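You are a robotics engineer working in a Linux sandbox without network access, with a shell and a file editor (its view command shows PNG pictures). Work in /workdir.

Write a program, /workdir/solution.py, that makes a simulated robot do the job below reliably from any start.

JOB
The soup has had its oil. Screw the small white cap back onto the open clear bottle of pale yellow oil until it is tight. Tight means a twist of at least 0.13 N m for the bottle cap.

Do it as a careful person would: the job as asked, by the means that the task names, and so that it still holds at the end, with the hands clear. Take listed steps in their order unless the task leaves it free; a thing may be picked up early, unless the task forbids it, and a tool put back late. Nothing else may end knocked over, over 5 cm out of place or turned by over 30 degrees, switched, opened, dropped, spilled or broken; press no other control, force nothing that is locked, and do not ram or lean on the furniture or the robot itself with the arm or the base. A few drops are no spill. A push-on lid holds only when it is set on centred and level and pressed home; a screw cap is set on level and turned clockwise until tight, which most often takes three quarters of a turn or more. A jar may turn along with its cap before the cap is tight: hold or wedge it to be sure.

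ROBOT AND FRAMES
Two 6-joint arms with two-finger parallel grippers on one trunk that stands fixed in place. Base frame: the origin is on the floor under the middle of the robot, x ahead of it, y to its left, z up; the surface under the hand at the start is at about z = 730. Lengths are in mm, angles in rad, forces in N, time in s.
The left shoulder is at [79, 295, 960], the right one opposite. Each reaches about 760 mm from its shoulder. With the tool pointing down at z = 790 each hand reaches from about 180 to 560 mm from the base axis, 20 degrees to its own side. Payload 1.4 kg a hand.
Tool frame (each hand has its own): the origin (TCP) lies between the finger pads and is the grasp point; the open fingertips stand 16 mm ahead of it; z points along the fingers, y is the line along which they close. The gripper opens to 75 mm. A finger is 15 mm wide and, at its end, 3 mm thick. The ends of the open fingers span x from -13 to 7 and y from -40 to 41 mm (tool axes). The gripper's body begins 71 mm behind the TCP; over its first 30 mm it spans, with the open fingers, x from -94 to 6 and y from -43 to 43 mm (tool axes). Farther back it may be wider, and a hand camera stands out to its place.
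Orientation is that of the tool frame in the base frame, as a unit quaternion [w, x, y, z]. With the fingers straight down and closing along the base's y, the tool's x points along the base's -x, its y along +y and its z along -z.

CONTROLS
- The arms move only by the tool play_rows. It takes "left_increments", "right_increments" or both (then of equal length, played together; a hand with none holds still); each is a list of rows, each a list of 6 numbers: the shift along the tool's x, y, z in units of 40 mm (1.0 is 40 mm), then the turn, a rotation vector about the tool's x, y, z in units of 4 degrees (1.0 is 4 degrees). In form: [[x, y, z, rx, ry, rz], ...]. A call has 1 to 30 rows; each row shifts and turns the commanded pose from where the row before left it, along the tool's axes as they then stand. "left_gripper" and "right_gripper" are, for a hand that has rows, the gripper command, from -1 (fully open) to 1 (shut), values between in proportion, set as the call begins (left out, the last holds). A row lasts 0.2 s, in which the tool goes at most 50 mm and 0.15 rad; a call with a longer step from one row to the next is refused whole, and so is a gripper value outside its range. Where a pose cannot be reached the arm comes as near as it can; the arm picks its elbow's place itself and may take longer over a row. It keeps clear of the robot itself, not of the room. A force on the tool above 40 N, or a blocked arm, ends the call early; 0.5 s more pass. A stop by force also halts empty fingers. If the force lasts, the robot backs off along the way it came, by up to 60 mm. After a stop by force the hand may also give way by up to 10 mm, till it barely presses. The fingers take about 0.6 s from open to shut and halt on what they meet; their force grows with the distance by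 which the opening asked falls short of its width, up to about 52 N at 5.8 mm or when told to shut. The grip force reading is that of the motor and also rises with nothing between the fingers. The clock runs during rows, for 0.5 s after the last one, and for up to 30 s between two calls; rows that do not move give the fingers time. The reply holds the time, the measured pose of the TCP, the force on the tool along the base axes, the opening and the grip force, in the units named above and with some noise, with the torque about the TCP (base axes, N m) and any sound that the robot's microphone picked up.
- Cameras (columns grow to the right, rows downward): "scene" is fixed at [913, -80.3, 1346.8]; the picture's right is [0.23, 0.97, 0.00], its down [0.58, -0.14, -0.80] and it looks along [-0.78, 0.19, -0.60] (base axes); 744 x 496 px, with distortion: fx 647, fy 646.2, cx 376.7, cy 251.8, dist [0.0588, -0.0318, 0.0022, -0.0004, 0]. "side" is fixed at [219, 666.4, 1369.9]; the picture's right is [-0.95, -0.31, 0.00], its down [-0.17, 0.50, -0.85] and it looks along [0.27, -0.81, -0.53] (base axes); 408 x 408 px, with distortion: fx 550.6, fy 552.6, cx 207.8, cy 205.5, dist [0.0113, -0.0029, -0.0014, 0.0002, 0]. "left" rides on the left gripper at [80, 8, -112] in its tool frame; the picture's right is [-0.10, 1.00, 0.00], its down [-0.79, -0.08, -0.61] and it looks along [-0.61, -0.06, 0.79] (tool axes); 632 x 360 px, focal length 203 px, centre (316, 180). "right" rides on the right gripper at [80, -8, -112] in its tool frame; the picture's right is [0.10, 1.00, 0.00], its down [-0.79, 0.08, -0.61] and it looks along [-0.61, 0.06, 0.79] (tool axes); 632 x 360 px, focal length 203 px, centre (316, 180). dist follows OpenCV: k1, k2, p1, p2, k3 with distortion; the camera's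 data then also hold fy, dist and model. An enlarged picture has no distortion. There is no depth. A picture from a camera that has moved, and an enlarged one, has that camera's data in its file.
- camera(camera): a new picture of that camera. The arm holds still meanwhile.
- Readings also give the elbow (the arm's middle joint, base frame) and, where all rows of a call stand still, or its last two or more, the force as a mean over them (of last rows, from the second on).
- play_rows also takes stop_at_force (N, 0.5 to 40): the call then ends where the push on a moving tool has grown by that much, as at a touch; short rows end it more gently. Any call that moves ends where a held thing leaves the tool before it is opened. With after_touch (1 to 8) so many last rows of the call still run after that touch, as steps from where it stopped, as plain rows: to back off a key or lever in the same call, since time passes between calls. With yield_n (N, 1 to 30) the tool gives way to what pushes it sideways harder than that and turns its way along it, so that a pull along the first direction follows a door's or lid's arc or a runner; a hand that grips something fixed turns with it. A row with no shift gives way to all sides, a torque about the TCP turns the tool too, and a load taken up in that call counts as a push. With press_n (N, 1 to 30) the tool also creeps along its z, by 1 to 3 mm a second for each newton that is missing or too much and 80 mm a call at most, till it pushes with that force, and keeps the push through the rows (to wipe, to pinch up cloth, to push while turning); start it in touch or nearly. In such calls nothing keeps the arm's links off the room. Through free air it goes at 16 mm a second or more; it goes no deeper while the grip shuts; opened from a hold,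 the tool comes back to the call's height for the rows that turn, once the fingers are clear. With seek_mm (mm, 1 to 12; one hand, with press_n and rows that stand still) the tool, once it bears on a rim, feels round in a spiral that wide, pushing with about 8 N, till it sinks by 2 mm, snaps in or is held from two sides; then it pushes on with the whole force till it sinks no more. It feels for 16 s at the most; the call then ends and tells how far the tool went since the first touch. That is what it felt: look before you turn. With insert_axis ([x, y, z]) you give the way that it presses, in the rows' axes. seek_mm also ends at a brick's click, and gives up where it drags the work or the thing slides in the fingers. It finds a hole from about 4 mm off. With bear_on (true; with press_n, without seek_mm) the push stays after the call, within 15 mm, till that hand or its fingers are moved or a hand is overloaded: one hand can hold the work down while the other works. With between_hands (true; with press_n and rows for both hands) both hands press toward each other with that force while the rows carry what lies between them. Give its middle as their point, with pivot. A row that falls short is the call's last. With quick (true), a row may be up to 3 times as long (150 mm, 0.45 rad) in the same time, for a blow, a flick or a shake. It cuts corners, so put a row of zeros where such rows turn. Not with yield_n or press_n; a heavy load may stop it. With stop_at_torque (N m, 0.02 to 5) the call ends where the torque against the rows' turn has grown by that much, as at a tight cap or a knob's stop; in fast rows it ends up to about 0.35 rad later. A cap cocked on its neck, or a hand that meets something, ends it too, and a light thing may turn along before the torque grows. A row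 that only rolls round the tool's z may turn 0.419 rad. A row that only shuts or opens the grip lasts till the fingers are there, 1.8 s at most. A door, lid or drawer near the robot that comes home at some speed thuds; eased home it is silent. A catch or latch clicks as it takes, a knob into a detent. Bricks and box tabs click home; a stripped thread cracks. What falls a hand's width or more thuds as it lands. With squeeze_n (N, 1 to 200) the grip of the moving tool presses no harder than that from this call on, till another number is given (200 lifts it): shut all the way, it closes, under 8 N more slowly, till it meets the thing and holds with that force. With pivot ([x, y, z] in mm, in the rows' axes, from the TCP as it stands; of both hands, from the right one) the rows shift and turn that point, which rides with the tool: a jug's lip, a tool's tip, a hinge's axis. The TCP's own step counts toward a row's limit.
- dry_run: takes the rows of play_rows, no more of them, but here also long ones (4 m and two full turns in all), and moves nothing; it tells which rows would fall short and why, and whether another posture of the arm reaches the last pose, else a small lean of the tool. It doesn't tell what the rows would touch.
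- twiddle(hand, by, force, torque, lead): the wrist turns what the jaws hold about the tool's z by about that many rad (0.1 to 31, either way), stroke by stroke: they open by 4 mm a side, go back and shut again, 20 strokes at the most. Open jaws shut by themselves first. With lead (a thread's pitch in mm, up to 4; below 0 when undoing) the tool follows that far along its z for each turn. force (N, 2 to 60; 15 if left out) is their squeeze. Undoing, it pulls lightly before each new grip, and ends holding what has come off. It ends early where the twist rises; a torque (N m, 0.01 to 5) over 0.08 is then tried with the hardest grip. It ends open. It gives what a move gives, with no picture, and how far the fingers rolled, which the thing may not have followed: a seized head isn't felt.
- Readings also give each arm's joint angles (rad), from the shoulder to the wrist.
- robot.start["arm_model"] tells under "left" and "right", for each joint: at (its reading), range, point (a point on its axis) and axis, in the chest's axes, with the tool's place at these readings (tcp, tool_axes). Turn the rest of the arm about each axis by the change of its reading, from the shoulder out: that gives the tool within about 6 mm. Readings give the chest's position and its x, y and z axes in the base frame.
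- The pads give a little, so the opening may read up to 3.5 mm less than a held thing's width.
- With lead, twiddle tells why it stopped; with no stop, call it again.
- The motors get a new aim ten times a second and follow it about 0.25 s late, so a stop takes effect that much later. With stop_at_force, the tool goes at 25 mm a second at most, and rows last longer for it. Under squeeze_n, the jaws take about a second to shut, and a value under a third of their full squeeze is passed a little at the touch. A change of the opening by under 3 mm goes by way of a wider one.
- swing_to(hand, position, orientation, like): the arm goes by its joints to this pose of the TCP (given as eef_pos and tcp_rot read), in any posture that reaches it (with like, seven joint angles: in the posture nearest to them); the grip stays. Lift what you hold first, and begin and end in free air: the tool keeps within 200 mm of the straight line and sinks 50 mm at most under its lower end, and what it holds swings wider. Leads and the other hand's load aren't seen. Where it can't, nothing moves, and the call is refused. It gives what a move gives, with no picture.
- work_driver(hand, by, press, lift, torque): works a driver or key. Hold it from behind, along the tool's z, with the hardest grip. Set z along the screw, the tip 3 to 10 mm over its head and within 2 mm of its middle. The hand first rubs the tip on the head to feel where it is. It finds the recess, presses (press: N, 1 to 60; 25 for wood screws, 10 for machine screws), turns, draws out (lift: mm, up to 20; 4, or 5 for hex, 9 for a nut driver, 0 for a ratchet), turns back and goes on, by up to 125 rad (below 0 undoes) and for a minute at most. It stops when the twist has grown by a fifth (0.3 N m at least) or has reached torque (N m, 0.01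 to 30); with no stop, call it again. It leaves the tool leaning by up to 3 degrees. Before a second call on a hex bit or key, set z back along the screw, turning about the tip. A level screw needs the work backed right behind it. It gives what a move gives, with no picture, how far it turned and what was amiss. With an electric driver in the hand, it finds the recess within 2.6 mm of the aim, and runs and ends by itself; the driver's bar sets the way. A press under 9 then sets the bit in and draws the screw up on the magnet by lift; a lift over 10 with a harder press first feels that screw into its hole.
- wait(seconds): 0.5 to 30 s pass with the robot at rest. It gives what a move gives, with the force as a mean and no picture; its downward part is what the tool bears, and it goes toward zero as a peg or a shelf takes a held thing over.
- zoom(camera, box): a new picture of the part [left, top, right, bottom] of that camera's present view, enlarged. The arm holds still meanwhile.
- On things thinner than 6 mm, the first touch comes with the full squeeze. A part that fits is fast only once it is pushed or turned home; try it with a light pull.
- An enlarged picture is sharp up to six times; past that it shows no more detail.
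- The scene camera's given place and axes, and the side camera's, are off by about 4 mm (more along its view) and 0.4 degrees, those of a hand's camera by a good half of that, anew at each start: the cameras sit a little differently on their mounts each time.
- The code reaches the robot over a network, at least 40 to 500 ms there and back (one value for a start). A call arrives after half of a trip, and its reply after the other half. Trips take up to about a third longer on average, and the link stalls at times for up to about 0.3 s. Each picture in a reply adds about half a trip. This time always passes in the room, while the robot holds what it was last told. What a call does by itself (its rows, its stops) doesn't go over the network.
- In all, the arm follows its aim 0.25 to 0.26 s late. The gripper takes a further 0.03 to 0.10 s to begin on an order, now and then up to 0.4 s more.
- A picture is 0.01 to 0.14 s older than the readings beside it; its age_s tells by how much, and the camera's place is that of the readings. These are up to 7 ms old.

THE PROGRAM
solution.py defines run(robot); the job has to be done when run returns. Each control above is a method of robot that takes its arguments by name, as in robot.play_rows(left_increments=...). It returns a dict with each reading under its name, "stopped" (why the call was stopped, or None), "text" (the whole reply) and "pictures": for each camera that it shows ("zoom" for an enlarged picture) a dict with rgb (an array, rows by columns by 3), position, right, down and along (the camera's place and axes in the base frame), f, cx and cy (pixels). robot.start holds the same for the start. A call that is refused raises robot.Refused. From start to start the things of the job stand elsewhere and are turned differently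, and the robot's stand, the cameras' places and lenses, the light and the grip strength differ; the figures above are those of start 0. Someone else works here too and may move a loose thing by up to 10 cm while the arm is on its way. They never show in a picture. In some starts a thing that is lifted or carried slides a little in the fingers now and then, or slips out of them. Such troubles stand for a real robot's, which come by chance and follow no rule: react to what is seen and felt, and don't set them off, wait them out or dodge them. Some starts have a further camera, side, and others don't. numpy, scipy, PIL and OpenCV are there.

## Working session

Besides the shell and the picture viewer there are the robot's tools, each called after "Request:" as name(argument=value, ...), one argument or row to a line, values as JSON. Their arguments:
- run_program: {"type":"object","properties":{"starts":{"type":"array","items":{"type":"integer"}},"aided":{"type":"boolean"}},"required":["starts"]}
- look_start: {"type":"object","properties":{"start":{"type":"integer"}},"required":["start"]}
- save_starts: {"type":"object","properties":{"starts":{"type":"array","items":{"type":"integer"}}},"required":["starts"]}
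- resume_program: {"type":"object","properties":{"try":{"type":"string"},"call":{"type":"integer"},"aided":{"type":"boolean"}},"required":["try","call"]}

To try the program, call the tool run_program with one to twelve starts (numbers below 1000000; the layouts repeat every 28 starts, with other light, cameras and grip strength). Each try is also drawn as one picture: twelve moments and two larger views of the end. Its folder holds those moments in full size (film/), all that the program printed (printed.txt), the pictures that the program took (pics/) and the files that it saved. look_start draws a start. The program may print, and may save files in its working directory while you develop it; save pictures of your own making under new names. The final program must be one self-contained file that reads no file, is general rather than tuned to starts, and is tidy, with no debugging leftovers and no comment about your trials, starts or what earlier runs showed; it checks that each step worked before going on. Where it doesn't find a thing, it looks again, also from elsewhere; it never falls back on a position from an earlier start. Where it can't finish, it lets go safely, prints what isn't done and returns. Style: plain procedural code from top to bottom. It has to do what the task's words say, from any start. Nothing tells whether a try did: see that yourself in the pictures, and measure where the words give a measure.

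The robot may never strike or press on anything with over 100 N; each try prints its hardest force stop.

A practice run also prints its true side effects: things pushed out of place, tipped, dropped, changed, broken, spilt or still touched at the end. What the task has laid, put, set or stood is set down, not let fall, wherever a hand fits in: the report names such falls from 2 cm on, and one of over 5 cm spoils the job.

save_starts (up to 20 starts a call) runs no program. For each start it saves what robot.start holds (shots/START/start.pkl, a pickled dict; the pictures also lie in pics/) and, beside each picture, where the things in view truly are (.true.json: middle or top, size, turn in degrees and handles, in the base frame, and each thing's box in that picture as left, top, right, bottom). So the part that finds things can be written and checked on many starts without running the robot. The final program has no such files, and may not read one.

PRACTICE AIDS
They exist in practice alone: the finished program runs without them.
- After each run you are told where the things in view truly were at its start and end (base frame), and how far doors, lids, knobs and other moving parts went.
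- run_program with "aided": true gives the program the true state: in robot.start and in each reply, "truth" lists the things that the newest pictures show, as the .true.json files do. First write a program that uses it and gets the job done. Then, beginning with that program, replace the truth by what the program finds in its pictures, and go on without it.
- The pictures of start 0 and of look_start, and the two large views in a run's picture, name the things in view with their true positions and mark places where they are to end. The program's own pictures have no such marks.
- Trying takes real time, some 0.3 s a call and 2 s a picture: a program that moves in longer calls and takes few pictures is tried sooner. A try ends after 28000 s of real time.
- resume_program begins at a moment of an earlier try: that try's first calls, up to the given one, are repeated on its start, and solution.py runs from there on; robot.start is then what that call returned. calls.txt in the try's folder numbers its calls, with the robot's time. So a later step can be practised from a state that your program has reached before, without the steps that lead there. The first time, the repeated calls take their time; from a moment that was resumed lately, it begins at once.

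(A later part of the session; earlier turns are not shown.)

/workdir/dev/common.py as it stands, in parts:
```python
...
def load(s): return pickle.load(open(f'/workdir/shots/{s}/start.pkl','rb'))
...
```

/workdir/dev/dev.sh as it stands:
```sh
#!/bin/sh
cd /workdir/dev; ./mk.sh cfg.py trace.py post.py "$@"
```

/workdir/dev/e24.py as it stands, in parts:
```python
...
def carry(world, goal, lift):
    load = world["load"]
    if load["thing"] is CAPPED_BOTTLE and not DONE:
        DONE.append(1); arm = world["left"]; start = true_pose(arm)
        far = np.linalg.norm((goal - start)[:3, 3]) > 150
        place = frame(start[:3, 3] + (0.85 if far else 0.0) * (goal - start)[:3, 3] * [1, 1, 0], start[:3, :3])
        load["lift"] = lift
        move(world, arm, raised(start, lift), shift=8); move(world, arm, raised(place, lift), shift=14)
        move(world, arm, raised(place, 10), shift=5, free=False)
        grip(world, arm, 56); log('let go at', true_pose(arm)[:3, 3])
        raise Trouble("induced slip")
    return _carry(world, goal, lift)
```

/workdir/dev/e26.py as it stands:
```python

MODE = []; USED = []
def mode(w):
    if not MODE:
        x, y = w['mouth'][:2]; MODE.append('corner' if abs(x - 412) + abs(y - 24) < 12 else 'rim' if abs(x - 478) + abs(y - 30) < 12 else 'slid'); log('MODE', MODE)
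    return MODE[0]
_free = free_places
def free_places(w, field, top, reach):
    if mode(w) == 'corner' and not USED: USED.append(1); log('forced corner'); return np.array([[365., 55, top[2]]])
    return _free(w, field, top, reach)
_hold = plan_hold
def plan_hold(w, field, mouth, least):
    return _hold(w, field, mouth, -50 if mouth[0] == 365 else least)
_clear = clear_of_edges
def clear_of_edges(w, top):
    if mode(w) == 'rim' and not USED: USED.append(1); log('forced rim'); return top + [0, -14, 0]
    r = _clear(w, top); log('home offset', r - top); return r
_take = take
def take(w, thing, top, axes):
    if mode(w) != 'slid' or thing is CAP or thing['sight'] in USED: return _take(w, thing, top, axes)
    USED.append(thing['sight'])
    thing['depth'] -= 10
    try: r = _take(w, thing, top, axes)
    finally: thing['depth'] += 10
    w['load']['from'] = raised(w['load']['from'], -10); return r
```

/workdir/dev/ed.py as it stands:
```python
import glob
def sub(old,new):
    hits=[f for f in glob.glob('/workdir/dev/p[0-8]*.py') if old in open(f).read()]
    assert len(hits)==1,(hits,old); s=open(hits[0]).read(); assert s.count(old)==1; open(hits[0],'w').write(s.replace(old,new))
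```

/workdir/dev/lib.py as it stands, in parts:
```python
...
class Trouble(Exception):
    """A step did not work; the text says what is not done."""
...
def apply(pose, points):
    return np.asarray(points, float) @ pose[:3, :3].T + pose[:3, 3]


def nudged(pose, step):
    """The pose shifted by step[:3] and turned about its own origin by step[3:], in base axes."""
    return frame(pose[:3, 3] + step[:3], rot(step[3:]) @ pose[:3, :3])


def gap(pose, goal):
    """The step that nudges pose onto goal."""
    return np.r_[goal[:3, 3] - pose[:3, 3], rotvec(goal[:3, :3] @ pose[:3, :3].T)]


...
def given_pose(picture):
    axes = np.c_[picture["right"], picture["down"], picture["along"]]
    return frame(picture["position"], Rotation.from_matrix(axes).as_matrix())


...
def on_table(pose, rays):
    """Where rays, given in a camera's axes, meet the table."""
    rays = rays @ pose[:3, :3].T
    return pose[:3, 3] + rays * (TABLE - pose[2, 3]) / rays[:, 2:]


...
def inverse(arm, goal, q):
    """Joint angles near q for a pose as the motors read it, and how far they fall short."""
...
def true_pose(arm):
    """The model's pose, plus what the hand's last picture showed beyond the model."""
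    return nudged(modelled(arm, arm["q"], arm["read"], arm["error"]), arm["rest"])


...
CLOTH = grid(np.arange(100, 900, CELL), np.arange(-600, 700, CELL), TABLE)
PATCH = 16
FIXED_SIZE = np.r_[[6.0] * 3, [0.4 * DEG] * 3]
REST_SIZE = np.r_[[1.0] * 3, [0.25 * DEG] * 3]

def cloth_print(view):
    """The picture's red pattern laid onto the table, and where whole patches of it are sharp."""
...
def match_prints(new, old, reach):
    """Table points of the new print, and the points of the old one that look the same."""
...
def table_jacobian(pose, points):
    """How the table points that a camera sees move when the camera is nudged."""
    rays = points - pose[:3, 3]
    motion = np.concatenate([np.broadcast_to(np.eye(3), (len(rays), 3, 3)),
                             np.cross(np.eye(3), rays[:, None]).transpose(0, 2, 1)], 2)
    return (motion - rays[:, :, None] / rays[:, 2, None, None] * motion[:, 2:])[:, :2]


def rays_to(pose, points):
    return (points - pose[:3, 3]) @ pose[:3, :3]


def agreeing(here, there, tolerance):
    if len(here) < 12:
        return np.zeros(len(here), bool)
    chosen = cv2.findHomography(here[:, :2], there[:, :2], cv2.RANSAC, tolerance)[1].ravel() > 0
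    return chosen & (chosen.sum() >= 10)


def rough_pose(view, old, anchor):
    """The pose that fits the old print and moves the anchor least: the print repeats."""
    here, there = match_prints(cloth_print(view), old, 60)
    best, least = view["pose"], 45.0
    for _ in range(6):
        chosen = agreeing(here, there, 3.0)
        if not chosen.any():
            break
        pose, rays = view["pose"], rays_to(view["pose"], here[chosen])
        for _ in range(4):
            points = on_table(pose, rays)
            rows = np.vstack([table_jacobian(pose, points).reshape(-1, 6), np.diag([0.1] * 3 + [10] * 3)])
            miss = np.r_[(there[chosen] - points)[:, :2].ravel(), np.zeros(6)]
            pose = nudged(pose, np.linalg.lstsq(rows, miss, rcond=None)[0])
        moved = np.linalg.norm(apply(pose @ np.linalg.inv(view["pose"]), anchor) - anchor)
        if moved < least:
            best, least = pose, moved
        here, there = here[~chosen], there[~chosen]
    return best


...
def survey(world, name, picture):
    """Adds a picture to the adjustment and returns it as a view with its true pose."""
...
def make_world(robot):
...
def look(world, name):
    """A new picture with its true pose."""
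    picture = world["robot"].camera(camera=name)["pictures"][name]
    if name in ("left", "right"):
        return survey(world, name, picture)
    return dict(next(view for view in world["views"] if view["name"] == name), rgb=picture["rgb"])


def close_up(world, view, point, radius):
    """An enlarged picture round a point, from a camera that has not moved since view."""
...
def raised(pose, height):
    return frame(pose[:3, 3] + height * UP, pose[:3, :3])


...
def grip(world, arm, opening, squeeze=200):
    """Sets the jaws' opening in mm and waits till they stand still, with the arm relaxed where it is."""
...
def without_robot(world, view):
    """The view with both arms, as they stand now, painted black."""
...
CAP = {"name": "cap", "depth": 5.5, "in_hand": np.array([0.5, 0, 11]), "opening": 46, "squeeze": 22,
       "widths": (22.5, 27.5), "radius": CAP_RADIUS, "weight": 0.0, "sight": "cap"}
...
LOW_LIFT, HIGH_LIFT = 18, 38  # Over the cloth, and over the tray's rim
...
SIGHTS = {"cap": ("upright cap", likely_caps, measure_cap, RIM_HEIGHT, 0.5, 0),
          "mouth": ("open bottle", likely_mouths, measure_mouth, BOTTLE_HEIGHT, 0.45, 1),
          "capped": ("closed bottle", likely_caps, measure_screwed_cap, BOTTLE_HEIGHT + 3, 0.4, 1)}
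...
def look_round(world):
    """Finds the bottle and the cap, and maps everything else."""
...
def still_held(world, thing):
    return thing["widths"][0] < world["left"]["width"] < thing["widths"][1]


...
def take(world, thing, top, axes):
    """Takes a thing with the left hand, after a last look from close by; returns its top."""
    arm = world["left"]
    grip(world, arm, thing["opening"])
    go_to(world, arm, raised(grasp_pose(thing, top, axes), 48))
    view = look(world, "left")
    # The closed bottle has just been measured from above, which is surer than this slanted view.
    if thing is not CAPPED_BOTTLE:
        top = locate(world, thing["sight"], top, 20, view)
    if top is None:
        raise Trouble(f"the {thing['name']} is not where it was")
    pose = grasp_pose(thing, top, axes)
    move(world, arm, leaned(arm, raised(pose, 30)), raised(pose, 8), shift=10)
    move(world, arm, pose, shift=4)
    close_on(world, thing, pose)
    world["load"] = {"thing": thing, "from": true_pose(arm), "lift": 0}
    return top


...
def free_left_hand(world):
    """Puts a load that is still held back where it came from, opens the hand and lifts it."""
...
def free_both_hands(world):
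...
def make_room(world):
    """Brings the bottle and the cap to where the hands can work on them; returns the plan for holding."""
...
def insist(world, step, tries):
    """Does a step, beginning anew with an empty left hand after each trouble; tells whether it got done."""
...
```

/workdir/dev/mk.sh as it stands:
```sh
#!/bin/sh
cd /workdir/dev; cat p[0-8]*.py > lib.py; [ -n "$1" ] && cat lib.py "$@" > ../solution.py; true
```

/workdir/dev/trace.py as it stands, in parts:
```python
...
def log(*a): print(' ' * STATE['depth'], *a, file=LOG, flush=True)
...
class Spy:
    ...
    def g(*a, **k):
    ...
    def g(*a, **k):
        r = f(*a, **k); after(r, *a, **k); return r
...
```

```bash
cd /workdir; cut -c1-170 runs/068_start613365/log.txt; echo; cut -c1-170 runs/068_start845050/log.txt | head -32; ls runs/067_start613365/pics | grep png | head -40 | tr '\n' ' '; cat runs/067_start613365/pics/013_left.json | head -c 900
```

```text
 #11 cap [591.   90.  744.8] -> [-0.8  1.1  0.6] share 0.94
 #14 mouth [471. -33. 875.] -> [-1.5 -0.5 -0.3] share 0.82
 #14 t=39 make_room 
  plan_carry  _ bottle [469.5 -33.5 874.7] [420.  100.  874.7] -> (<h-39 t24> 38 20)
  plan_carry  _ cap [590.2  91.1 745.4] [500.  140.  745.4] -> (<h-62 t32> 18 16.23)
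  #14 t=39 take  bottle [469.5 -33.5 874.7] <h-39 t24>
   #19 mouth [469.5 -33.5 875. ] -> [0.4 0.3 0.3] share 0.97
   grip left 10 -> 22.0
   grip left 45 -> 21.0
  take -> [469.8 -33.2 875.3]
  #29 t=78 carry  [421.9 100.9 857.4]<h-39 t24> 38
   #30 !! stopped in row 5 (left hand): the held thing left the tool; the commanded pose is now the measured one
  #31 TROUBLE in carry the left hand was stopped on its way: stopped in row 5 (left hand): the held thing left the tool; the commanded pose is now the measured one
 GAVE UP step
 scene 0 [-2.3 -2.7 -6.4  0.3 -0.   0.4]
 side 357 [-3.8  2.4 -8.   0.  -0.1  0.1]
 right 547 [ 0.9  5.1 -7.7  0.9 -1.2 -1.3]
 left 945 [ 6.7 -2.3 -9.2  3.2  0.3  1.6]
 right 924 [-2.8  7.1 -7.9  1.  -0.7 -1.3]
 right 1306 [ 0.6  3.7 -8.1  0.7 -1.7 -1.1]
 left 1150 [ 6.9 -2.2 -6.3  1.5  1.8  1.9]
 left 1151 [ 0.8 -1.9 -4.5  3.1  1.   1.9]
 left 898 [ 2.4  0.3 -6.3  2.8  1.4  2. ]
 left [-0.1  0.4  1.   0.9  1.4  0.6 -0.9 -0.3  0.3  0.1  0.2 -0.2  1.7 -0.4 -1.1]
 right [ 0.3  0.2 -0.  -0.8 -0.1  0.3 -0.   0.3  1.  -0.2 -0.1  0.4 -1.   0.5 -0.5]
 end 34 86.2 real 324

 #11 cap [589.   90.  744.8] -> [-0.5  0.3  0.6] share 0.94
 #14 mouth [ 349. -103.  875.] -> [1.4 4.7 0. ] share 0.61
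 #14 t=36 make_room 
  plan_carry  _ bottle [350.4 -98.3 875. ] [380.  40. 875.] -> (<h-54 t12> 18 20)
  plan_carry  _ cap [588.5  90.3 745.4] [500.  140.  745.4] -> (<h-22 t24> 18 20)
  #14 t=36 take  bottle [350.4 -98.3 875. ] <h-54 t12>
   #19 mouth [350.4 -98.3 875. ] -> [-0.4 -2.1 -0.8] share 0.99
   grip left 10 -> 21.0
   grip left 45 -> 21.2
  take -> [ 350.  -100.4  874.2]
  #30 t=75 carry  [379.1  39.  855.9]<h-54 t12> 18
     at [ 347.8 -100.5  870.6] off [-1.4  0.9 -3.3  0.4  0.2  0.1] w 21.2 F [-3.6, 6.2, -3.4] None
     at [377.2  38.7 871.3] off [-1.8 -0.3 -2.6  0.4  0.3  0.2] w 21.2 F [5.8, -6.0, -1.7] None
     at [377.3  40.3 856.5] off [-1.8  1.3 -1.4  0.2  0.2  0.3] w 21.2 F [-0.4, -1.4, 0.3] None
     at [377.2  40.4 853. ] off [-1.9  1.4 -0.9  0.5  0.5  0.3] w 21.2 F [-5.0, 2.5, 0.9] None
   set_down off [-2.5  0.5 -2.4] bad []
  #41 t=88 take  cap [588.5  90.3 745.4] <h-22 t24>
   #47 cap [588.5  90.3 744.8] -> [-0.   0.3  0.7] share 0.88
   settle left [ 1.3 -1.1 -0.1]
   grip left 22 -> 25.2
   grip left 22 -> 25.3
   grip left 22 -> 25.0
  take -> [588.5  90.6 745.5]
  #72 t=135 carry  [496.7 141.5 752.4]<h-21 t24> 18
     at [583.5  93.3 768. ] off [-1.7  1.2 -2.4  0.2  0.4  0. ] w 25.0 F [5.8, -3.0, -2.8] None
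     at [493.9 142.  768.5] off [-2.8  0.5 -2.   0.3  0.4 -0.1] w 25.0 F [5.3, -2.7, -2.2] None
     at [493.4 141.4 750.6] off [-3.3 -0.2 -3.8  0.3  0.4 -0.1] w 25.0 F [-4.4, 0.9, 3.5] None
     at [496.  141.4 750.8] off [-0.7 -0.2  0.4  0.  -0.   0. ] w 25.0 F [-6.5, 1.3, 1.2] None
   set_down off [ 0.  -1.  -1.2] bad []
 make_room -> heading=59.99999999999999 stroke=[75.9 10.9]
 scene 0 [-7.3 -2.2 -2.4 -0.2 -0.  -0. ]
 side 201 [-4.9 -3.2 -3.4 -0.2  0.1 -0.2]
000_left.png 000_right.png 000_scene.png 000_side.png 006_right.png 009_right.png 010_scene.png 011_side.png 013_left.png 014_zoom.png 016_zoom.png 018_left.png 019_zoom.png 021_zoom.png 022_zoom.png 023_zoom.png 025_left.png 026_zoom.png 028_zoom.png 029_zoom.png 034_left.png 035_zoom.png 043_right.png 046_right.png 047_scene.png 048_side.png 050_left.png 051_zoom.png 054_left.png 055_zoom.png 057_zoom.png 058_zoom.png 059_zoom.png 061_left.png 062_zoom.png 064_zoom.png 065_zoom.png 066_zoom.png 068_left.png 069_zoom.png {"position": [359.3, 172.7, 1066.2], "right": [-0.3716, 0.9277, -0.0365], "down": [0.6096, 0.2735, 0.744], "along": [0.7002, 0.2543, -0.6672], "f": 202.9, "cx": 316.0, "cy": 180.0, "age_s": 0.05}
```

```bash
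cd /workdir/dev; cat > replay.py <<'EOF'
import sys, glob, json, pickle, importlib, numpy as np, os
from PIL import Image
np.set_printoptions(precision=1, suppress=True, linewidth=170)
def pic(path):
    d = json.load(open(path[:-4] + '.json')); d['rgb'] = np.array(Image.open(path).convert('RGB')); return d
class R: pass
def replay(L, run, start, last, verbose=True):
    r = R(); r.start = dict(start); r.start['pictures'] = {os.path.basename(p)[4:-4]: pic(p) for p in glob.glob(run + '/pics/000_*.png')}
    w = L.make_world(r); U = np.r_[1,1,1,L.DEG,L.DEG,L.DEG]
    def show(vs):
        if verbose:
            for v in vs: print('  ', v['name'], v['matches'], L.gap(L.given_pose(v), v['pose']) / U)
    show(w['views'])
    for p in sorted(glob.glob(run + '/pics/*.png')):
        n, name = os.path.basename(p)[:-4].split('_')
        if 0 < int(n) <= last and name in ('left', 'right'):
            d = pic(p); arm = w[name]; arm['read'] = L.given_pose(d) @ np.linalg.inv(arm['camera']); arm['q'] = L.inverse(arm, arm['read'], arm['at'])[0]
            v = L.survey(w, name, d)
            if verbose: print(n, end=''); show([v])
    if verbose:
        print('final'); show(w['views'])
        print([(a, b, len(ra), round(float(np.median(np.linalg.norm(L.on_table(w['views'][a]['pose'], ra) - L.on_table(w['views'][b]['pose'], rb), axis=1))), 1)) for a, ra, b, rb in w['links']])
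    return w
if __name__ == '__main__':
    L = importlib.import_module(sys.argv[1])
    replay(L, '../runs/067_start613365', pickle.load(open('../runs/068_start613365/start.pkl', 'rb')), int(sys.argv[2]))
EOF
time python3 replay.py lib 25; nproc; uptime; cd ..; python3 -c "
from PIL import Image
a=[Image.open('runs/067_start613365/pics/000_'+f+'.png').convert('RGB') for f in ('scene','side','right','left')]
m=Image.new('RGB',(1400,860))
for i,p in zip(a,[(0,0),(760,0),(0,500),(760,500)]): m.paste(i,p)
m.save('v/a.png')"
```

```text
   scene 0 [-1.5  3.1  4.7  0.3 -0.1  0.2]
   side 357 [-7.7  1.1 -0.6  0.  -0.  -0.1]
   right 553 [-8.9  9.2 -4.6  0.9 -1.2 -1.5]
   left 35 [ 24.8 -22.1  -3.6   3.    0.4   1.3]
006   right 706 [-8.1 10.  -5.9  1.  -0.7 -1.6]
009   right 1046 [-2.5  5.2 -6.3  0.7 -1.6 -1.2]
013   left 0 [ 37.4 -13.2  -3.4   2.4   1.6   2.4]
018   left 0 [ 12.7 -27.5  -3.8   4.2  -6.    2.3]
025   left 0 [ 24.8 -25.2   4.1   3.9  -1.4   4.2]
final
   scene 0 [-0.1  1.5 -0.9  0.3 -0.   0.3]
   side 357 [-3.5  2.8 -4.  -0.  -0.   0.1]
   right 553 [-2.2  7.5 -6.1  0.9 -1.2 -1.4]
   left 35 [ 30.6 -26.3  -7.1   3.1   0.2   1.5]
   right 706 [-5.6  9.1 -6.6  1.  -0.7 -1.4]
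   right 1046 [-2.5  5.2 -6.3  0.7 -1.6 -1.2]
   left 0 [ 37.4 -13.2  -3.4   2.4   1.6   2.4]
   left 0 [ 12.7 -27.5  -3.8   4.2  -6.    2.3]
   left 0 [ 24.8 -25.2   4.1   3.9  -1.4   4.2]
[(1, 0, 357, 0.2), (2, 0, 307, 0.2), (2, 1, 246, 0.2), (3, 0, 14, 0.8), (3, 1, 11, 1.1), (3, 2, 10, 0.6), (4, 0, 272, 0.2), (4, 1, 215, 0.2), (4, 2, 219, 0.2), (5, 0, 309, 0.3), (5, 1, 250, 0.2), (5, 2, 311, 0.1), (5, 3, 11, 0.9), (5, 4, 165, 0.2)]
2
 15:50:59 up  3:52,  0 users,  load average: 0.39, 0.20, 0.29
real	0m19.587s
user	0m17.863s
sys	0m1.095s
```

View /workdir/v/a.png

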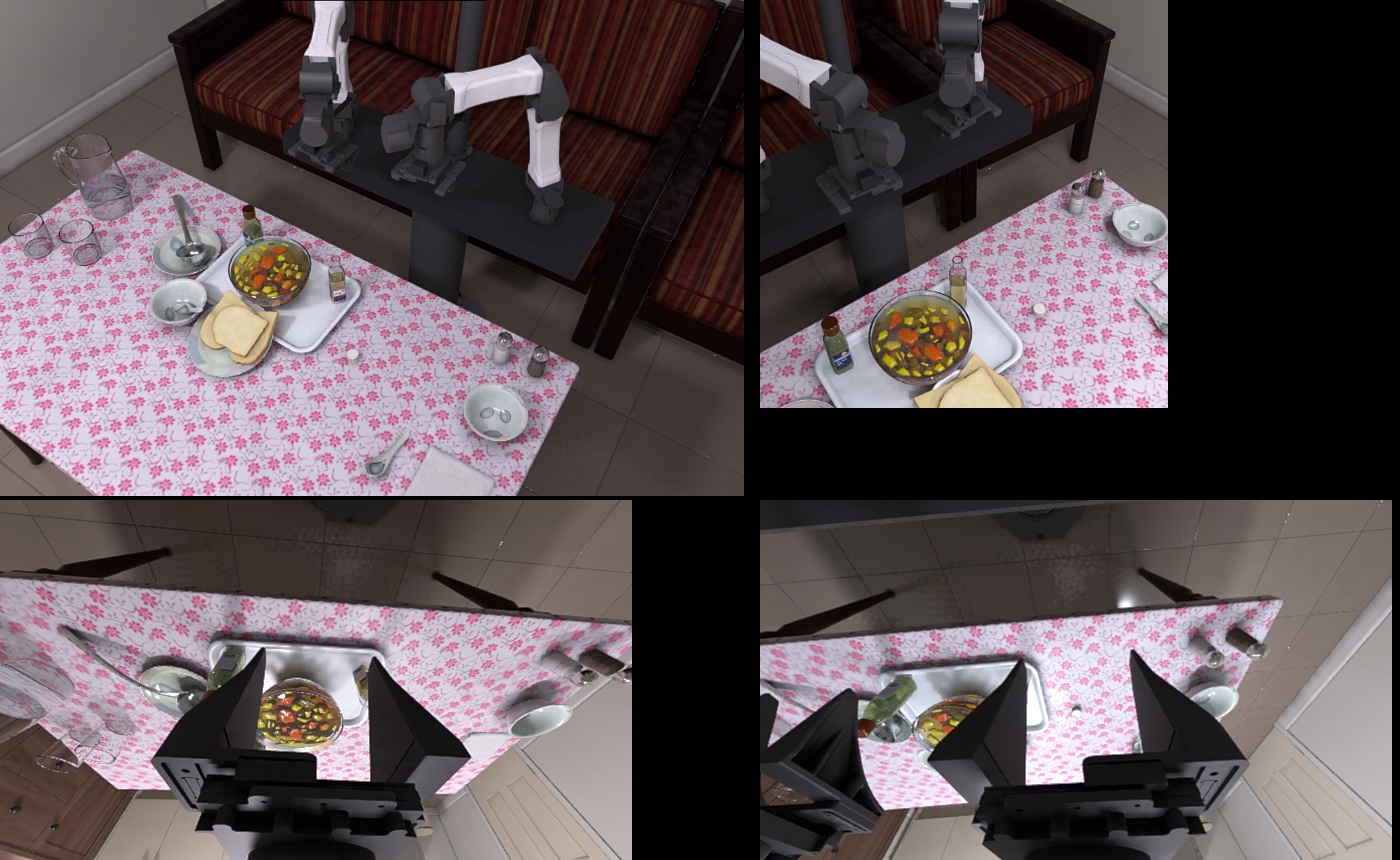

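```bash
cd /workdir/dev; cat > ../solution.py <<'EOF'
import numpy as np
def run(robot):
    s = robot.start
    print({k: s[k] for k in ('left_eef_pos', 'left_grip_width', 'left_force', 'left_moment')})
    for name in ('scene', 'side'):
        p = robot.camera(camera=name)['pictures'][name]
        d = (np.array(s['left_eef_pos']) - [0, 0, 60] - p['position']) @ np.c_[p['right'], p['down'], p['along']]
        u, v, h = p['f'] * d[0] / d[2] + p['cx'], p['f'] * d[1] / d[2] + p['cy'], p['f'] * 100 / d[2]
        robot.zoom(camera=name, box=[int(u - h), int(v - h), int(u + h), int(v + h)])
    robot.zoom(camera='left', box=[216, 90, 416, 270])
EOF
cat > t52.py <<'EOF'
import sys, glob, pickle, numpy as np, lib as L
from replay import *
_ag = L.agreeing
def rough_pose(view, old, anchor):
    here, there = L.match_prints(L.cloth_print(view), old, 60)
    best, least, out = view["pose"], 45.0, []
    for _ in range(6):
        chosen = L.agreeing(here, there, 3.0)
        if not chosen.any(): break
        pose, rays = view["pose"], L.rays_to(view["pose"], here[chosen])
        for _ in range(4):
            points = L.on_table(pose, rays)
            rows = np.vstack([L.table_jacobian(pose, points).reshape(-1, 6), np.diag([0.1] * 3 + [10] * 3)])
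            miss = np.r_[(there[chosen] - points)[:, :2].ravel(), np.zeros(6)]
            pose = L.nudged(pose, np.linalg.lstsq(rows, miss, rcond=None)[0])
        moved = np.linalg.norm(L.apply(pose @ np.linalg.inv(view["pose"]), anchor) - anchor)
        out.append(f'{chosen.sum()}/{moved:.0f}')
        if moved < least: best, least = pose, moved
        here, there = here[~chosen], there[~chosen]
    print(' |', view['name'], *out, end='')
    return best
L.rough_pose = rough_pose
w = replay(L, '../runs/067_start613365', pickle.load(open('../runs/068_start613365/start.pkl', 'rb')), 0, False); print()
for f in sorted(glob.glob('../shots/*/start.pkl'))[:40]:
    r = R(); r.start = pickle.load(open(f, 'rb')); print(f.split('/')[2], end=''); w = L.make_world(r); print('', [int(v['matches']) for v in w['views']], flush=True)
EOF
OMP_NUM_THREADS=1 nohup python3 t52.py > /tmp/t52.txt 2>&1 &
grep -h 'few matches' ../runs/0[4-6]*/log.txt | awk '{print $3, $4}' | sort | uniq -c | sort -rn | head -20; ls ../shots | wc -l
```

```text
      4 side 0
      3 right 0
      1 side 34
      1 side 18
      1 right 39
      1 right 37
      1 right 21
      1 left 30
40
```

Request:
resume_program(
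  try="067_start845050",
  call=37,
)

```text
start 845050: the program ran to its end; ended at 104 s after 5 calls; force stops 0; side effects: almond oil tipped; spilled 37 ml or g; almond oil was pushed out of place; something was spilt; picture: runs/069_start845050/film.png
truly, at the start (base frame, mm): almond oil bottle middle [350.0, -102.0, 802.0], turned 93.0 degrees; bottle cap middle [452.0, -306.0, 867.0], turned 87.0 degrees; marrow piece middle [461.0, -191.0, 825.0], turned 90.0 degrees; tomato piece middle [484.0, -195.0, 821.0], turned 90.0 degrees; marrow piece middle [498.0, -231.0, 824.0], turned 90.0 degrees; green pepper piece middle [489.0, -152.0, 824.0], turned 90.0 degrees; marrow piece middle [500.0, -173.0, 823.0], turned 90.0 degrees; olive oil bottle middle [452.0, -306.0, 804.0], turned 87.0 degrees; marrow piece middle [516.0, -251.0, 825.0], turned 90.0 degrees; green pepper piece middle [520.0, -164.0, 825.0], turned 90.0 degrees; cabbage piece middle [505.0, -124.0, 825.0], turned 90.0 degrees; cabbage piece middle [518.0, -150.0, 825.0], turned 90.0 degrees; onion piece middle [526.0, -228.0, 823.0], turned 90.0 degrees; tomato piece middle [528.0, -193.0, 820.0], turned 90.0 degrees; marrow piece middle [536.0, -160.0, 825.0], turned 90.0 degrees; onion piece middle [528.0, -130.0, 823.0], turned 90.0 degrees
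truly, at the end (base frame, mm): almond oil bottle middle [352.0, -170.0, 748.0], turned -165.0 degrees; marrow piece middle [461.0, -191.0, 825.0], turned 90.0 degrees; green pepper piece middle [489.0, -152.0, 824.0], turned 90.0 degrees; onion piece middle [504.0, -136.0, 825.0], turned 90.0 degrees; cabbage piece middle [505.0, -124.0, 825.0], turned 90.0 degrees; tomato piece middle [484.0, -195.0, 821.0], turned 90.0 degrees; marrow piece middle [500.0, -173.0, 823.0], turned 90.0 degrees; cabbage piece middle [518.0, -150.0, 825.0], turned 90.0 degrees; onion piece middle [521.0, -105.0, 823.0], turned 90.0 degrees; green pepper piece middle [520.0, -164.0, 825.0], turned 90.0 degrees; onion piece middle [528.0, -130.0, 823.0], turned 90.0 degrees; bottle cap middle [452.0, -306.0, 867.0], turned 87.0 degrees; marrow piece middle [498.0, -231.0, 824.0], turned 90.0 degrees; marrow piece middle [536.0, -160.0, 825.0], turned 90.0 degrees; tomato piece middle [528.0, -193.0, 820.0], turned 90.0 degrees; tomato piece middle [551.0, -140.0, 822.0], turned 90.0 degrees
{'left_eef_pos': [359.4, -119.6, 881.9], 'left_grip_width': 56.2, 'left_force': [-0.2, 1.3, -0.2], 'left_moment': [-0.02, -0.01, -0.02]}
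```

```bash
cat /tmp/t52.txt | cut -c1-220; pkill -f t52.py; cd /workdir; diff runs/064_start408991/solution.py dev/lib.py | grep -A45 -m1 'def slid\|def has_slid\|def stands' | cut -c1-130; grep -n -A32 '^def set_down' runs/064_start408991/solution.py | head -50
```

```text
 | side 367/9 18/40 14/237 19/120 14/301 | right 299/7 11/61 23/44 18/62 10/78 | left 324/78 341/12 13/8 15/77 14/62 17/58
0 | side 78/26 | right 230/74 143/11 | left 322/3 12/33 [0, 85, 327, 616]
1 | side 101/6 | right 251/5 48/80 11/76 | left 316/10 211/75 15/23 13/38 10/84 [0, 100, 298, 628]
10 | side 224/7 12/51 11/36 | right 334/6 17/115 | left 361/7 16/56 11/46 13/39 12/42 14/66 [0, 245, 542, 773]
11 | side 68/10 | right 226/3 33/60 33/8 12/17 | left 397/4 15/166 11/60 12/171 11/69 [0, 0, 330, 729]
12 | side 272/21 19/50 14/171 19/46 12/162 13/24 | right 303/8 30/69 15/71 10/60 11/131 | left 368/3 55/73 17/36 12/79 11/125 10/19 [0, 270, 453, 817]
13 | side 220/9 | right 199/8 23/95 14/136 | left 384/9 58/90 11/70 [0, 113, 379, 730]
14 | side 232/4 10/191 | right 265/6 | left 370/7 22/54 14/47 10/40 10/95 [0, 229, 421, 790]
15 | side 252/15 11/86 | right 220/8 | left 341/5 68/104 18/45 15/59 14/107 [0, 238, 312, 736]
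16 | side 194/4 | right 332/3 11/78 13/53 12/75 11/72 11/30 | left 404/4 [0, 191, 503, 779]
17 | side 257/9 | right 331/17 142/70 11/64 10/83 12/53 11/44 | left 433/10 14/82 14/54 [0, 240, 496, 815]
18 | side 152/15 | right 234/5 35/41 16/45 | left 328/5 67/77 11/50 13/82 13/47 10/90 [0, 159, 410, 717]
19 | side 129/8 12/60 | right 318/8 11/25 13/36 14/69 12/35 13/62 | left 445/2 32/60 12/70 17/52 12/27 10/68 [0, 125, 456, 809]
2 | side 135/9 | right 205/6 11/109 | left 297/6 35/75 16/86 18/44 [0, 123, 291, 661]
20 | side 127/12 15/76 | right 39/24 | left 277/3 151/85 52/82 19/39 15/67 14/110 [0, 141, 55, 390]
21 | side 88/15 | right 309/3 12/60 | left 407/4 32/130 12/50 12/20 13/115 10/93 [0, 96, 359, 759]
22 | side 131/13 38/95 | right 279/6 14/13 11/80 | left 342/11 320/77 10/37 [0, 127, 431, 766]
23 | side 78/8 | right 274/9 | left 423/6 10/61 [0, 78, 321, 698]
24 | side 152/5 | right 178/11 | left 396/5 10/100 [0, 148, 226, 645]
25 | side 264/18 | right 278/6 12/34 12/53 10/128 10/63 | left 366/8 94/88 [0, 269, 492, 839]
26 | side 63/12 | right 184/4 | left 352/3 19/124 11/42 [0, 59, 205, 578]
27 | side 221/5 | right 261/7 11/81 13/60 12/6 11/62 10/44 | left 339/6 64/79 11/65 [0, 0, 404, 726]
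28 | side 167/6 | right 241/78 165/9 13/58 14/110 10/25 10/124 | left 351/8 48/71 11/44 10/31 10/92 11/65 [0, 0, 453, 748]
29 | side 239/15 16/62 16/28 16/38 15/228 16/48 | right 260/8 96/78 14/82 12/29 15/39 | left 333/9 142/78 23/40 14/48 11/49 15/82 [0, 235, 284, 821]
3 | side 143/24 | right 192/17 122/68 71/108 37/131 | left 377/8 56/97 14/31 13/54 13/49 [0, 142, 343, 695]
30 | side 67/11 | right 187/8 15/64 16/63 | left 316/7 33/79 19/60 10/43 11/32 [0, 69, 106, 569]
31 | side 163/8 | right 149/8 123/100 47/117 29/65 11/66 10/32 | left 306/13 159/72 10/36 10/82 [0, 59, 326, 679]
32 | side 115/8 | right 204/5 13/130 | left 337/6 19/71 12/35 [0, 107, 297, 590]
33 | side 245/9 | right 293/6 | left 335/6 13/31 [0, 114, 427, 719]
34 | side 128/5 | right 182/75 140/13 | left 322/9 10/64 11/49 [0, 128, 289, 599]
35 | side 147/11 12/38 10/72 | right 288/6 221/78 10/62 12/27 10/31 13/56 | left 422/7 13/35 15/41 10/65 11/72 10/78 [0, 148, 400, 813]
36 | side 222/19 41/140 12/108 12/30 12/54 13/72 | right 272/5 12/64 15/39 13/52 12/79 | left 358/6 30/121 12/111 [0, 178, 361, 685]
37 | side 78/7 | right 214/6 | left 224/5 [0, 82, 267, 425]
38 | side 115/9 | right 220/7 | left 293/7 12/47 [0, 118, 297, 598]
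39 | side 272/5 10/108 11/57 | right 303/9 76/77 12/32 12/43 13/47 | left 358/8 17/119 11/118 15/88 11/64 11/132 [0, 262, 529, 878]
4 | side 157/12 | right 254/6 92/79 10/34 | left 349/2 35/54 22/101 16/41 [0, 126, 388, 702]
5 | side 43/16 | right 118/3 | left 270/8 11/86 [0, 39, 148, 412]
6 | side 231/25 | right 207/78 185/8 15/83 | left 356/11 33/59 [0, 227, 454, 761]
7 | side 108/11 | right 195/10 134/77 27/98 10/143 10/61 | left 335/3 31/5 11/92 10/53 [0, 0, 160, 378]
8 | side 190/7 | right 322/5 15/80 14/71 13/43 16/32 16/68 | left 358/5 33/120 [0, 164, 452, 715]
9 | side 248/4 | right 288/6 16/59 14/38 | left 388/4 35/52 11/107 12/27 10/81 10/109 [0, 239, 440, 805]
< def stands_on_table(world, thing, place):
<     """Whether the left camera shows the held thing's top as low as it is when it stands at place."""
<     top = locate(world, thing["sight"], place, 7)
<     return top is not None and np.linalg.norm((top - place)[:2]) < 8
< 
< 
1134c1130,1133
<     """Lowers the left hand's load till it stands, and only then lets go."""
---
>     """Lowers the left hand's load till it stands, and only then lets go.
> 
>     Where the hand stays far above the goal, the load has either met something or slid down in the
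>     fingers.  It is then let go only at the place it came from, where the touch tells which it was."""
1143,1147c1142,1145
<     held, place = still_held(world, thing), apply(true_pose(arm), thing["in_hand"])
<     # Where the hand stays far above the goal, the thing has either slid down in the fingers or met something.
<     if held and short >= 8 and goal is not load["from"] and not stands_on_table(world, thing, place):
<         world["bad places"].append(place)
<         load["lift"] = HIGH_LIFT
---
>     held = still_held(world, thing)
>     if held and short >= 8 and goal is not load["from"]:
>         load["lift"] += short
>         load["stuck at"] = apply(true_pose(arm), thing["in_hand"])
1148a1147,1148
>     if short < 8 and "stuck at" in load:
>         world["bad places"].append(load["stuck at"])
1190,1191c1190,1191
< def bring_bottle_near(world):
<     """Stands the bottle where both hands can work on it; returns the plan for holding it."""
---
> def bottle_places(world):
>     """Yields places where both hands can work on the bottle, each with its plan and the carries there."""
1195c1195
<         return plan
---
>         yield mouth, plan, []
1202,1205c1202
<                 shift_thing(world, OPEN_BOTTLE, mouth, place, axes, lift)
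<                 world["mouth"] = place
<                 return plan
<     raise Trouble("there is no place where both hands reach the bottle")
---
>                 yield place, plan, [(OPEN_BOTTLE, place, axes, lift)]
1208c1205
< def beside_holder(world, pose):
1133:def set_down(world, goal):
1134-    """Lowers the left hand's load till it stands, and only then lets go."""
1135-    arm, load, thing = world["left"], world["load"], world["load"]["thing"]
1136-    move(world, arm, raised(goal, 2), shift=5, free=False)
1137-    arm["bears"] = 0.0
1138-    for depth in (2, 6, 10):
1139-        move(world, arm, raised(goal, -depth), shift=3, free=False)
1140-        short = true_pose(arm)[2, 3] - goal[2, 3]
1141-        if not 1.5 < short < 8:
1142-            break
1143-    held, place = still_held(world, thing), apply(true_pose(arm), thing["in_hand"])
1144-    # Where the hand stays far above the goal, the thing has either slid down in the fingers or met something.
1145-    if held and short >= 8 and goal is not load["from"] and not stands_on_table(world, thing, place):
1146-        world["bad places"].append(place)
1147-        load["lift"] = HIGH_LIFT
1148-        raise Trouble(f"the {thing['name']} does not come down to the table")
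1149-    del world["load"]
1150-    grip(world, arm, thing["opening"])
1151-    if not held:
1152-        raise Trouble(f"the {thing['name']} slipped out of the fingers")
1153-
1154-
1155-def shift_thing(world, thing, top, target, axes, lift):
1156-    top = take(world, thing, top, axes)
1157-    if thing is OPEN_BOTTLE:
1158-        world.setdefault("home", top)
1159-    carry(world, frame(np.r_[(target - top)[:2], 0]) @ world["load"]["from"], lift)
1160-
1161-
1162-def free_left_hand(world):
1163-    """Puts a load that is still held back where it came from, opens the hand and lifts it."""
1164-    arm, load = world["left"], world.get("load")
1165-    if load and still_held(world, load["thing"]):
```

Request:
resume_program(
  try="067_start845050",
  call=36,
)

```text
start 845050: the program ran to its end; ended at 102 s after 5 calls; force stops 0; side effects: almond oil is still touched; picture: runs/070_start845050/film.png
truly, at the start (base frame, mm): almond oil bottle middle [350.0, -102.0, 802.0], turned 93.0 degrees; bottle cap middle [452.0, -306.0, 867.0], turned 87.0 degrees; marrow piece middle [461.0, -191.0, 825.0], turned 90.0 degrees; tomato piece middle [484.0, -195.0, 821.0], turned 90.0 degrees; marrow piece middle [498.0, -231.0, 824.0], turned 90.0 degrees; green pepper piece middle [489.0, -152.0, 824.0], turned 90.0 degrees; marrow piece middle [500.0, -173.0, 823.0], turned 90.0 degrees; olive oil bottle middle [452.0, -306.0, 804.0], turned 87.0 degrees; marrow piece middle [516.0, -251.0, 825.0], turned 90.0 degrees; green pepper piece middle [520.0, -164.0, 825.0], turned 90.0 degrees; cabbage piece middle [505.0, -124.0, 825.0], turned 90.0 degrees; cabbage piece middle [518.0, -150.0, 825.0], turned 90.0 degrees; onion piece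 middle [526.0, -228.0, 823.0], turned 90.0 degrees; tomato piece middle [528.0, -193.0, 820.0], turned 90.0 degrees; marrow piece middle [536.0, -160.0, 825.0], turned 90.0 degrees; onion piece middle [528.0, -130.0, 823.0], turned 90.0 degrees
truly, at the end (base frame, mm): almond oil bottle middle [350.0, -102.0, 804.0], turned 91.0 degrees; marrow piece middle [461.0, -191.0, 825.0], turned 90.0 degrees; green pepper piece middle [489.0, -152.0, 824.0], turned 90.0 degrees; onion piece middle [504.0, -136.0, 825.0], turned 90.0 degrees; cabbage piece middle [505.0, -124.0, 825.0], turned 90.0 degrees; tomato piece middle [484.0, -195.0, 821.0], turned 90.0 degrees; marrow piece middle [500.0, -173.0, 823.0], turned 90.0 degrees; cabbage piece middle [518.0, -150.0, 825.0], turned 90.0 degrees; onion piece middle [521.0, -105.0, 823.0], turned 90.0 degrees; green pepper piece middle [520.0, -164.0, 825.0], turned 90.0 degrees; onion piece middle [528.0, -130.0, 823.0], turned 90.0 degrees; bottle cap middle [452.0, -306.0, 867.0], turned 87.0 degrees; marrow piece middle [498.0, -231.0, 824.0], turned 90.0 degrees; marrow piece middle [536.0, -160.0, 825.0], turned 90.0 degrees; tomato piece middle [528.0, -193.0, 820.0], turned 90.0 degrees; tomato piece middle [551.0, -140.0, 822.0], turned 90.0 degrees
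{'left_eef_pos': [359.1, -119.2, 880.1], 'left_grip_width': 20.1, 'left_force': [-3.2, 5.2, 4.2], 'left_moment': [-0.06, 0.03, -0.03]}
```

```bash
cd /workdir; python3 -c "
from PIL import Image; import glob
a=[Image.open(f).convert('RGB') for f in sorted(glob.glob('runs/070_start845050/pics/*zoom.png'))[-3:]]
W=sum(i.width for i in a); m=Image.new('RGB',(W,max(i.height for i in a))); x=0
for i in a: m.paste(i,(x,0)); x+=i.width
m.save('v/a.png')"
```

```text
(no output)
```

View /workdir/v/a.png

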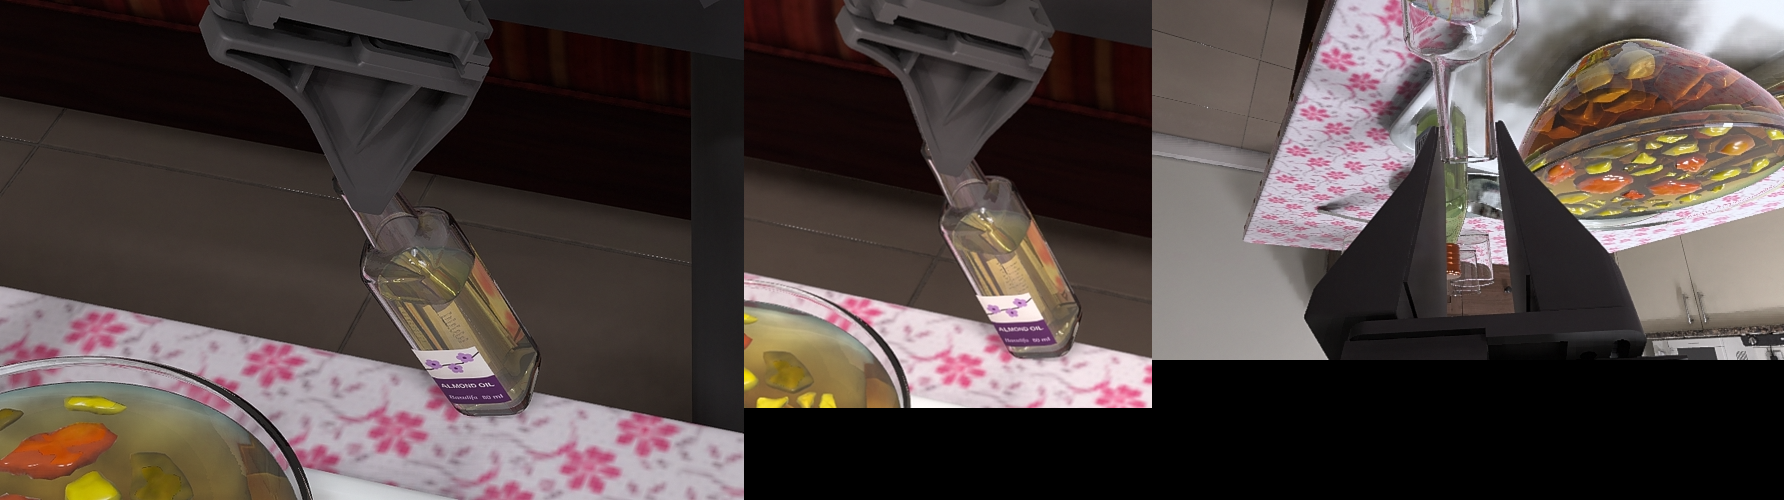

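```bash
cd /workdir/dev; grep -B2 -A2 'TROUBLE in carry' ../runs/064_start171183/log.txt | cut -c1-150; grep -A1 'loaded off' ../runs/064_start{315659,582801,408991}/log.txt | grep -E 'mouth|cap |screwed' | cut -c1-170
python3 - <<'EOF'
from ed import sub
sub('''    if len(here) < 12:
        return np.zeros(len(here), bool)''', '''    """The matches that one pose explains; none if they are so few that they may agree by chance."""
    if len(here) < FEWEST_MATCHES:
        return np.zeros(len(here), bool)''')
sub('chosen & (chosen.sum() >= 10)', 'chosen & (chosen.sum() >= FEWEST_MATCHES)')
sub('PATCH = 16\n', 'PATCH = 16\nFEWEST_MATCHES = 20\n')
sub('''    """The pose that fits the old print and moves the anchor least: the print repeats."""''',
    '''    """The pose that best fits the old print, of those that move the anchor little: the print repeats."""''')
sub('best, least = view["pose"], 45.0', 'best, most = view["pose"], 0')
sub('''        if moved < least:
            best, least = pose, moved''', '''        if moved < 45 and chosen.sum() > most:
            best, most = pose, chosen.sum()''')
src = open('lib.py').read()
old = src[src.index('def set_down(world, goal):'):src.index('    del world["load"]\n    grip(world, arm, thing["opening"])')]
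sub(old, '''def touch_down(world, goal):
    """Lowers the left hand till its load touches; returns how far above goal the hand then is.

    The steps are small, because a load that has slid down in the fingers tilts when it is pressed."""
    arm = world["left"]
    short = true_pose(arm)[2, 3] - goal[2, 3]
    for height in [*(step for step in range(20, 2, -3) if step < short - 2), 2, -2, -6]:
        arm["bears"] *= height > 0
        move(world, arm, raised(goal, height), shift=4, free=False)
        short = true_pose(arm)[2, 3] - goal[2, 3]
        if short > max(height + 3.5, 5) or (height < 0 and short < 1.5):
            break
    arm["bears"] = 0.0
    return short


def unmoved_in_hand(world):
    """Whether the left camera shows the load's top just where it was in the fingers when it was taken."""
    load = world["load"]
    top = apply(true_pose(world["left"]) @ np.linalg.inv(load["from"]), load["top"])
    measure = SIGHTS[load["thing"]["sight"]][2]
    point, share = measure(close_up(world, look(world, "left"), top, 30), top, 3, 0.7)
    return share >= 0.45 and np.linalg.norm(point - top) < 4


def set_down(world, goal):
    """Lowers the left hand's load till it stands, and only then lets go."""
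    arm, load, thing = world["left"], world["load"], world["load"]["thing"]
    short = touch_down(world, goal)
    held = still_held(world, thing)
    # An early touch means that the load has met something, unless it has slid down in the fingers.
    if held and short >= 8 and goal is not load["from"] and unmoved_in_hand(world):
        world["bad places"].append(apply(true_pose(arm), thing["in_hand"]))
        load["lift"] = HIGH_LIFT
        raise Trouble(f"the {thing['name']} does not come down to the table")
''')
sub('''    load = world["load"]
    top = apply(true_pose(world["left"]) @ np.linalg.inv(load["from"]), load["top"])
    measure = SIGHTS[load["thing"]["sight"]][2]
    point, share = measure(close_up(world, look(world, "left"), top, 30), top, 3, 0.7)''',
'''    load, view = world["load"], look(world, "left")
    top = apply(true_pose(world["left"]) @ np.linalg.inv(load["from"]), load["top"])
    measure = SIGHTS[load["thing"]["sight"]][2]
    point, share = measure(close_up(world, view, top, 30), top, 3, 0.7)''')
sub('{"thing": thing, "from": true_pose(arm), "lift": 0}', '{"thing": thing, "top": top, "from": true_pose(arm), "lift": 0}')
EOF
./mk.sh; cat > e29.py <<'EOF'

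_take3 = _take
def take(w, thing, top, axes):
    if mode(w) != 'slid' or thing is CAP: return _take3(w, thing, top, axes)
    thing['depth'] -= 13
    try: r = _take3(w, thing, top, axes)
    finally: thing['depth'] += 13
    w['load']['from'] = raised(w['load']['from'], -13); return r
def cap_carries(*a): return []
def job(robot):
    world = make_world(robot)
    world["first views"] = [without_robot(world, view) for view in world["views"]]
    def step(world):
        free_both_hands(world)
        look_round(world)
        make_room(world)
    insist(world, step, 1)
    try: free_left_hand(world)
    except Exception as e: log('E', e)
    log([int(v['matches']) for v in world['views']])
_move2 = move
def move(world, arm, *g, **k):
    r = _move2(world, arm, *g, **k)
    if 'load' in world: log('  at', true_pose(arm)[:3, 3], 'off', gap(g[-1], true_pose(arm))[:3], 'w', arm['width'], 'F', r['left_force'], r['stopped'])
    return r
EOF
./dev.sh e26.py e29.py; python3 replay.py lib 18 | head -9
```

```text
    #34 mouth [366.1  54.4 875. ] -> [ 5.8 -3.  -0.1] share 0.14
    STANDS mouth [366.1  54.4 872.1] False
   #34 TROUBLE in carry the bottle does not come down to the table
 #34 t=82 carry  [414.2  24.  858.8]<h-88 t0> 38
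 #41 t=97 close_bottle 
../runs/064_start315659/log.txt-    #36 mouth [466.9 138.1 875. ] -> [ 2.1 -4.1 -0.6] share 0.32
../runs/064_start315659/log.txt-    #76 mouth [483.3 200.  875. ] -> [-0.8 -5.1 -0.9] share 0.57
../runs/064_start315659/log.txt-   #277 cap [552.2 107.6 878. ] -> [-2.2  1.  -0. ] share 0.54
../runs/064_start582801/log.txt-    #33 mouth [440.2 119.6 875. ] -> [ 0.4 -0.5 -0.7] share 0.89
../runs/064_start582801/log.txt-   #179 cap [493.6  64.3 878. ] -> [-1.6  5.1  0. ] share 0.53
../runs/064_start408991/log.txt-   #181 cap [475.8  16.  878. ] -> [2.1 0.5 0.6] share 0.42
   scene 0 [ 1.  -2.4 -0.5  0.3 -0.   0.3]
   side 357 [-2.1 -1.6 -3.6 -0.  -0.   0.1]
   right 553 [-1.3  3.  -5.9  0.9 -1.2 -1.3]
   left 947 [ 4.5 -3.1 -7.2  3.2  0.3  1.5]
006   right 908 [-1.9  5.4 -7.1  1.  -0.7 -1.4]
009   right 1297 [ 2.9  1.5 -7.6  0.7 -1.6 -1.2]
013   left 1224 [ 8.3 -3.1 -5.8  1.5  1.8  2. ]
018   left 1227 [ 0.8 -2.7 -3.   3.2  1.   1.9]
final
```

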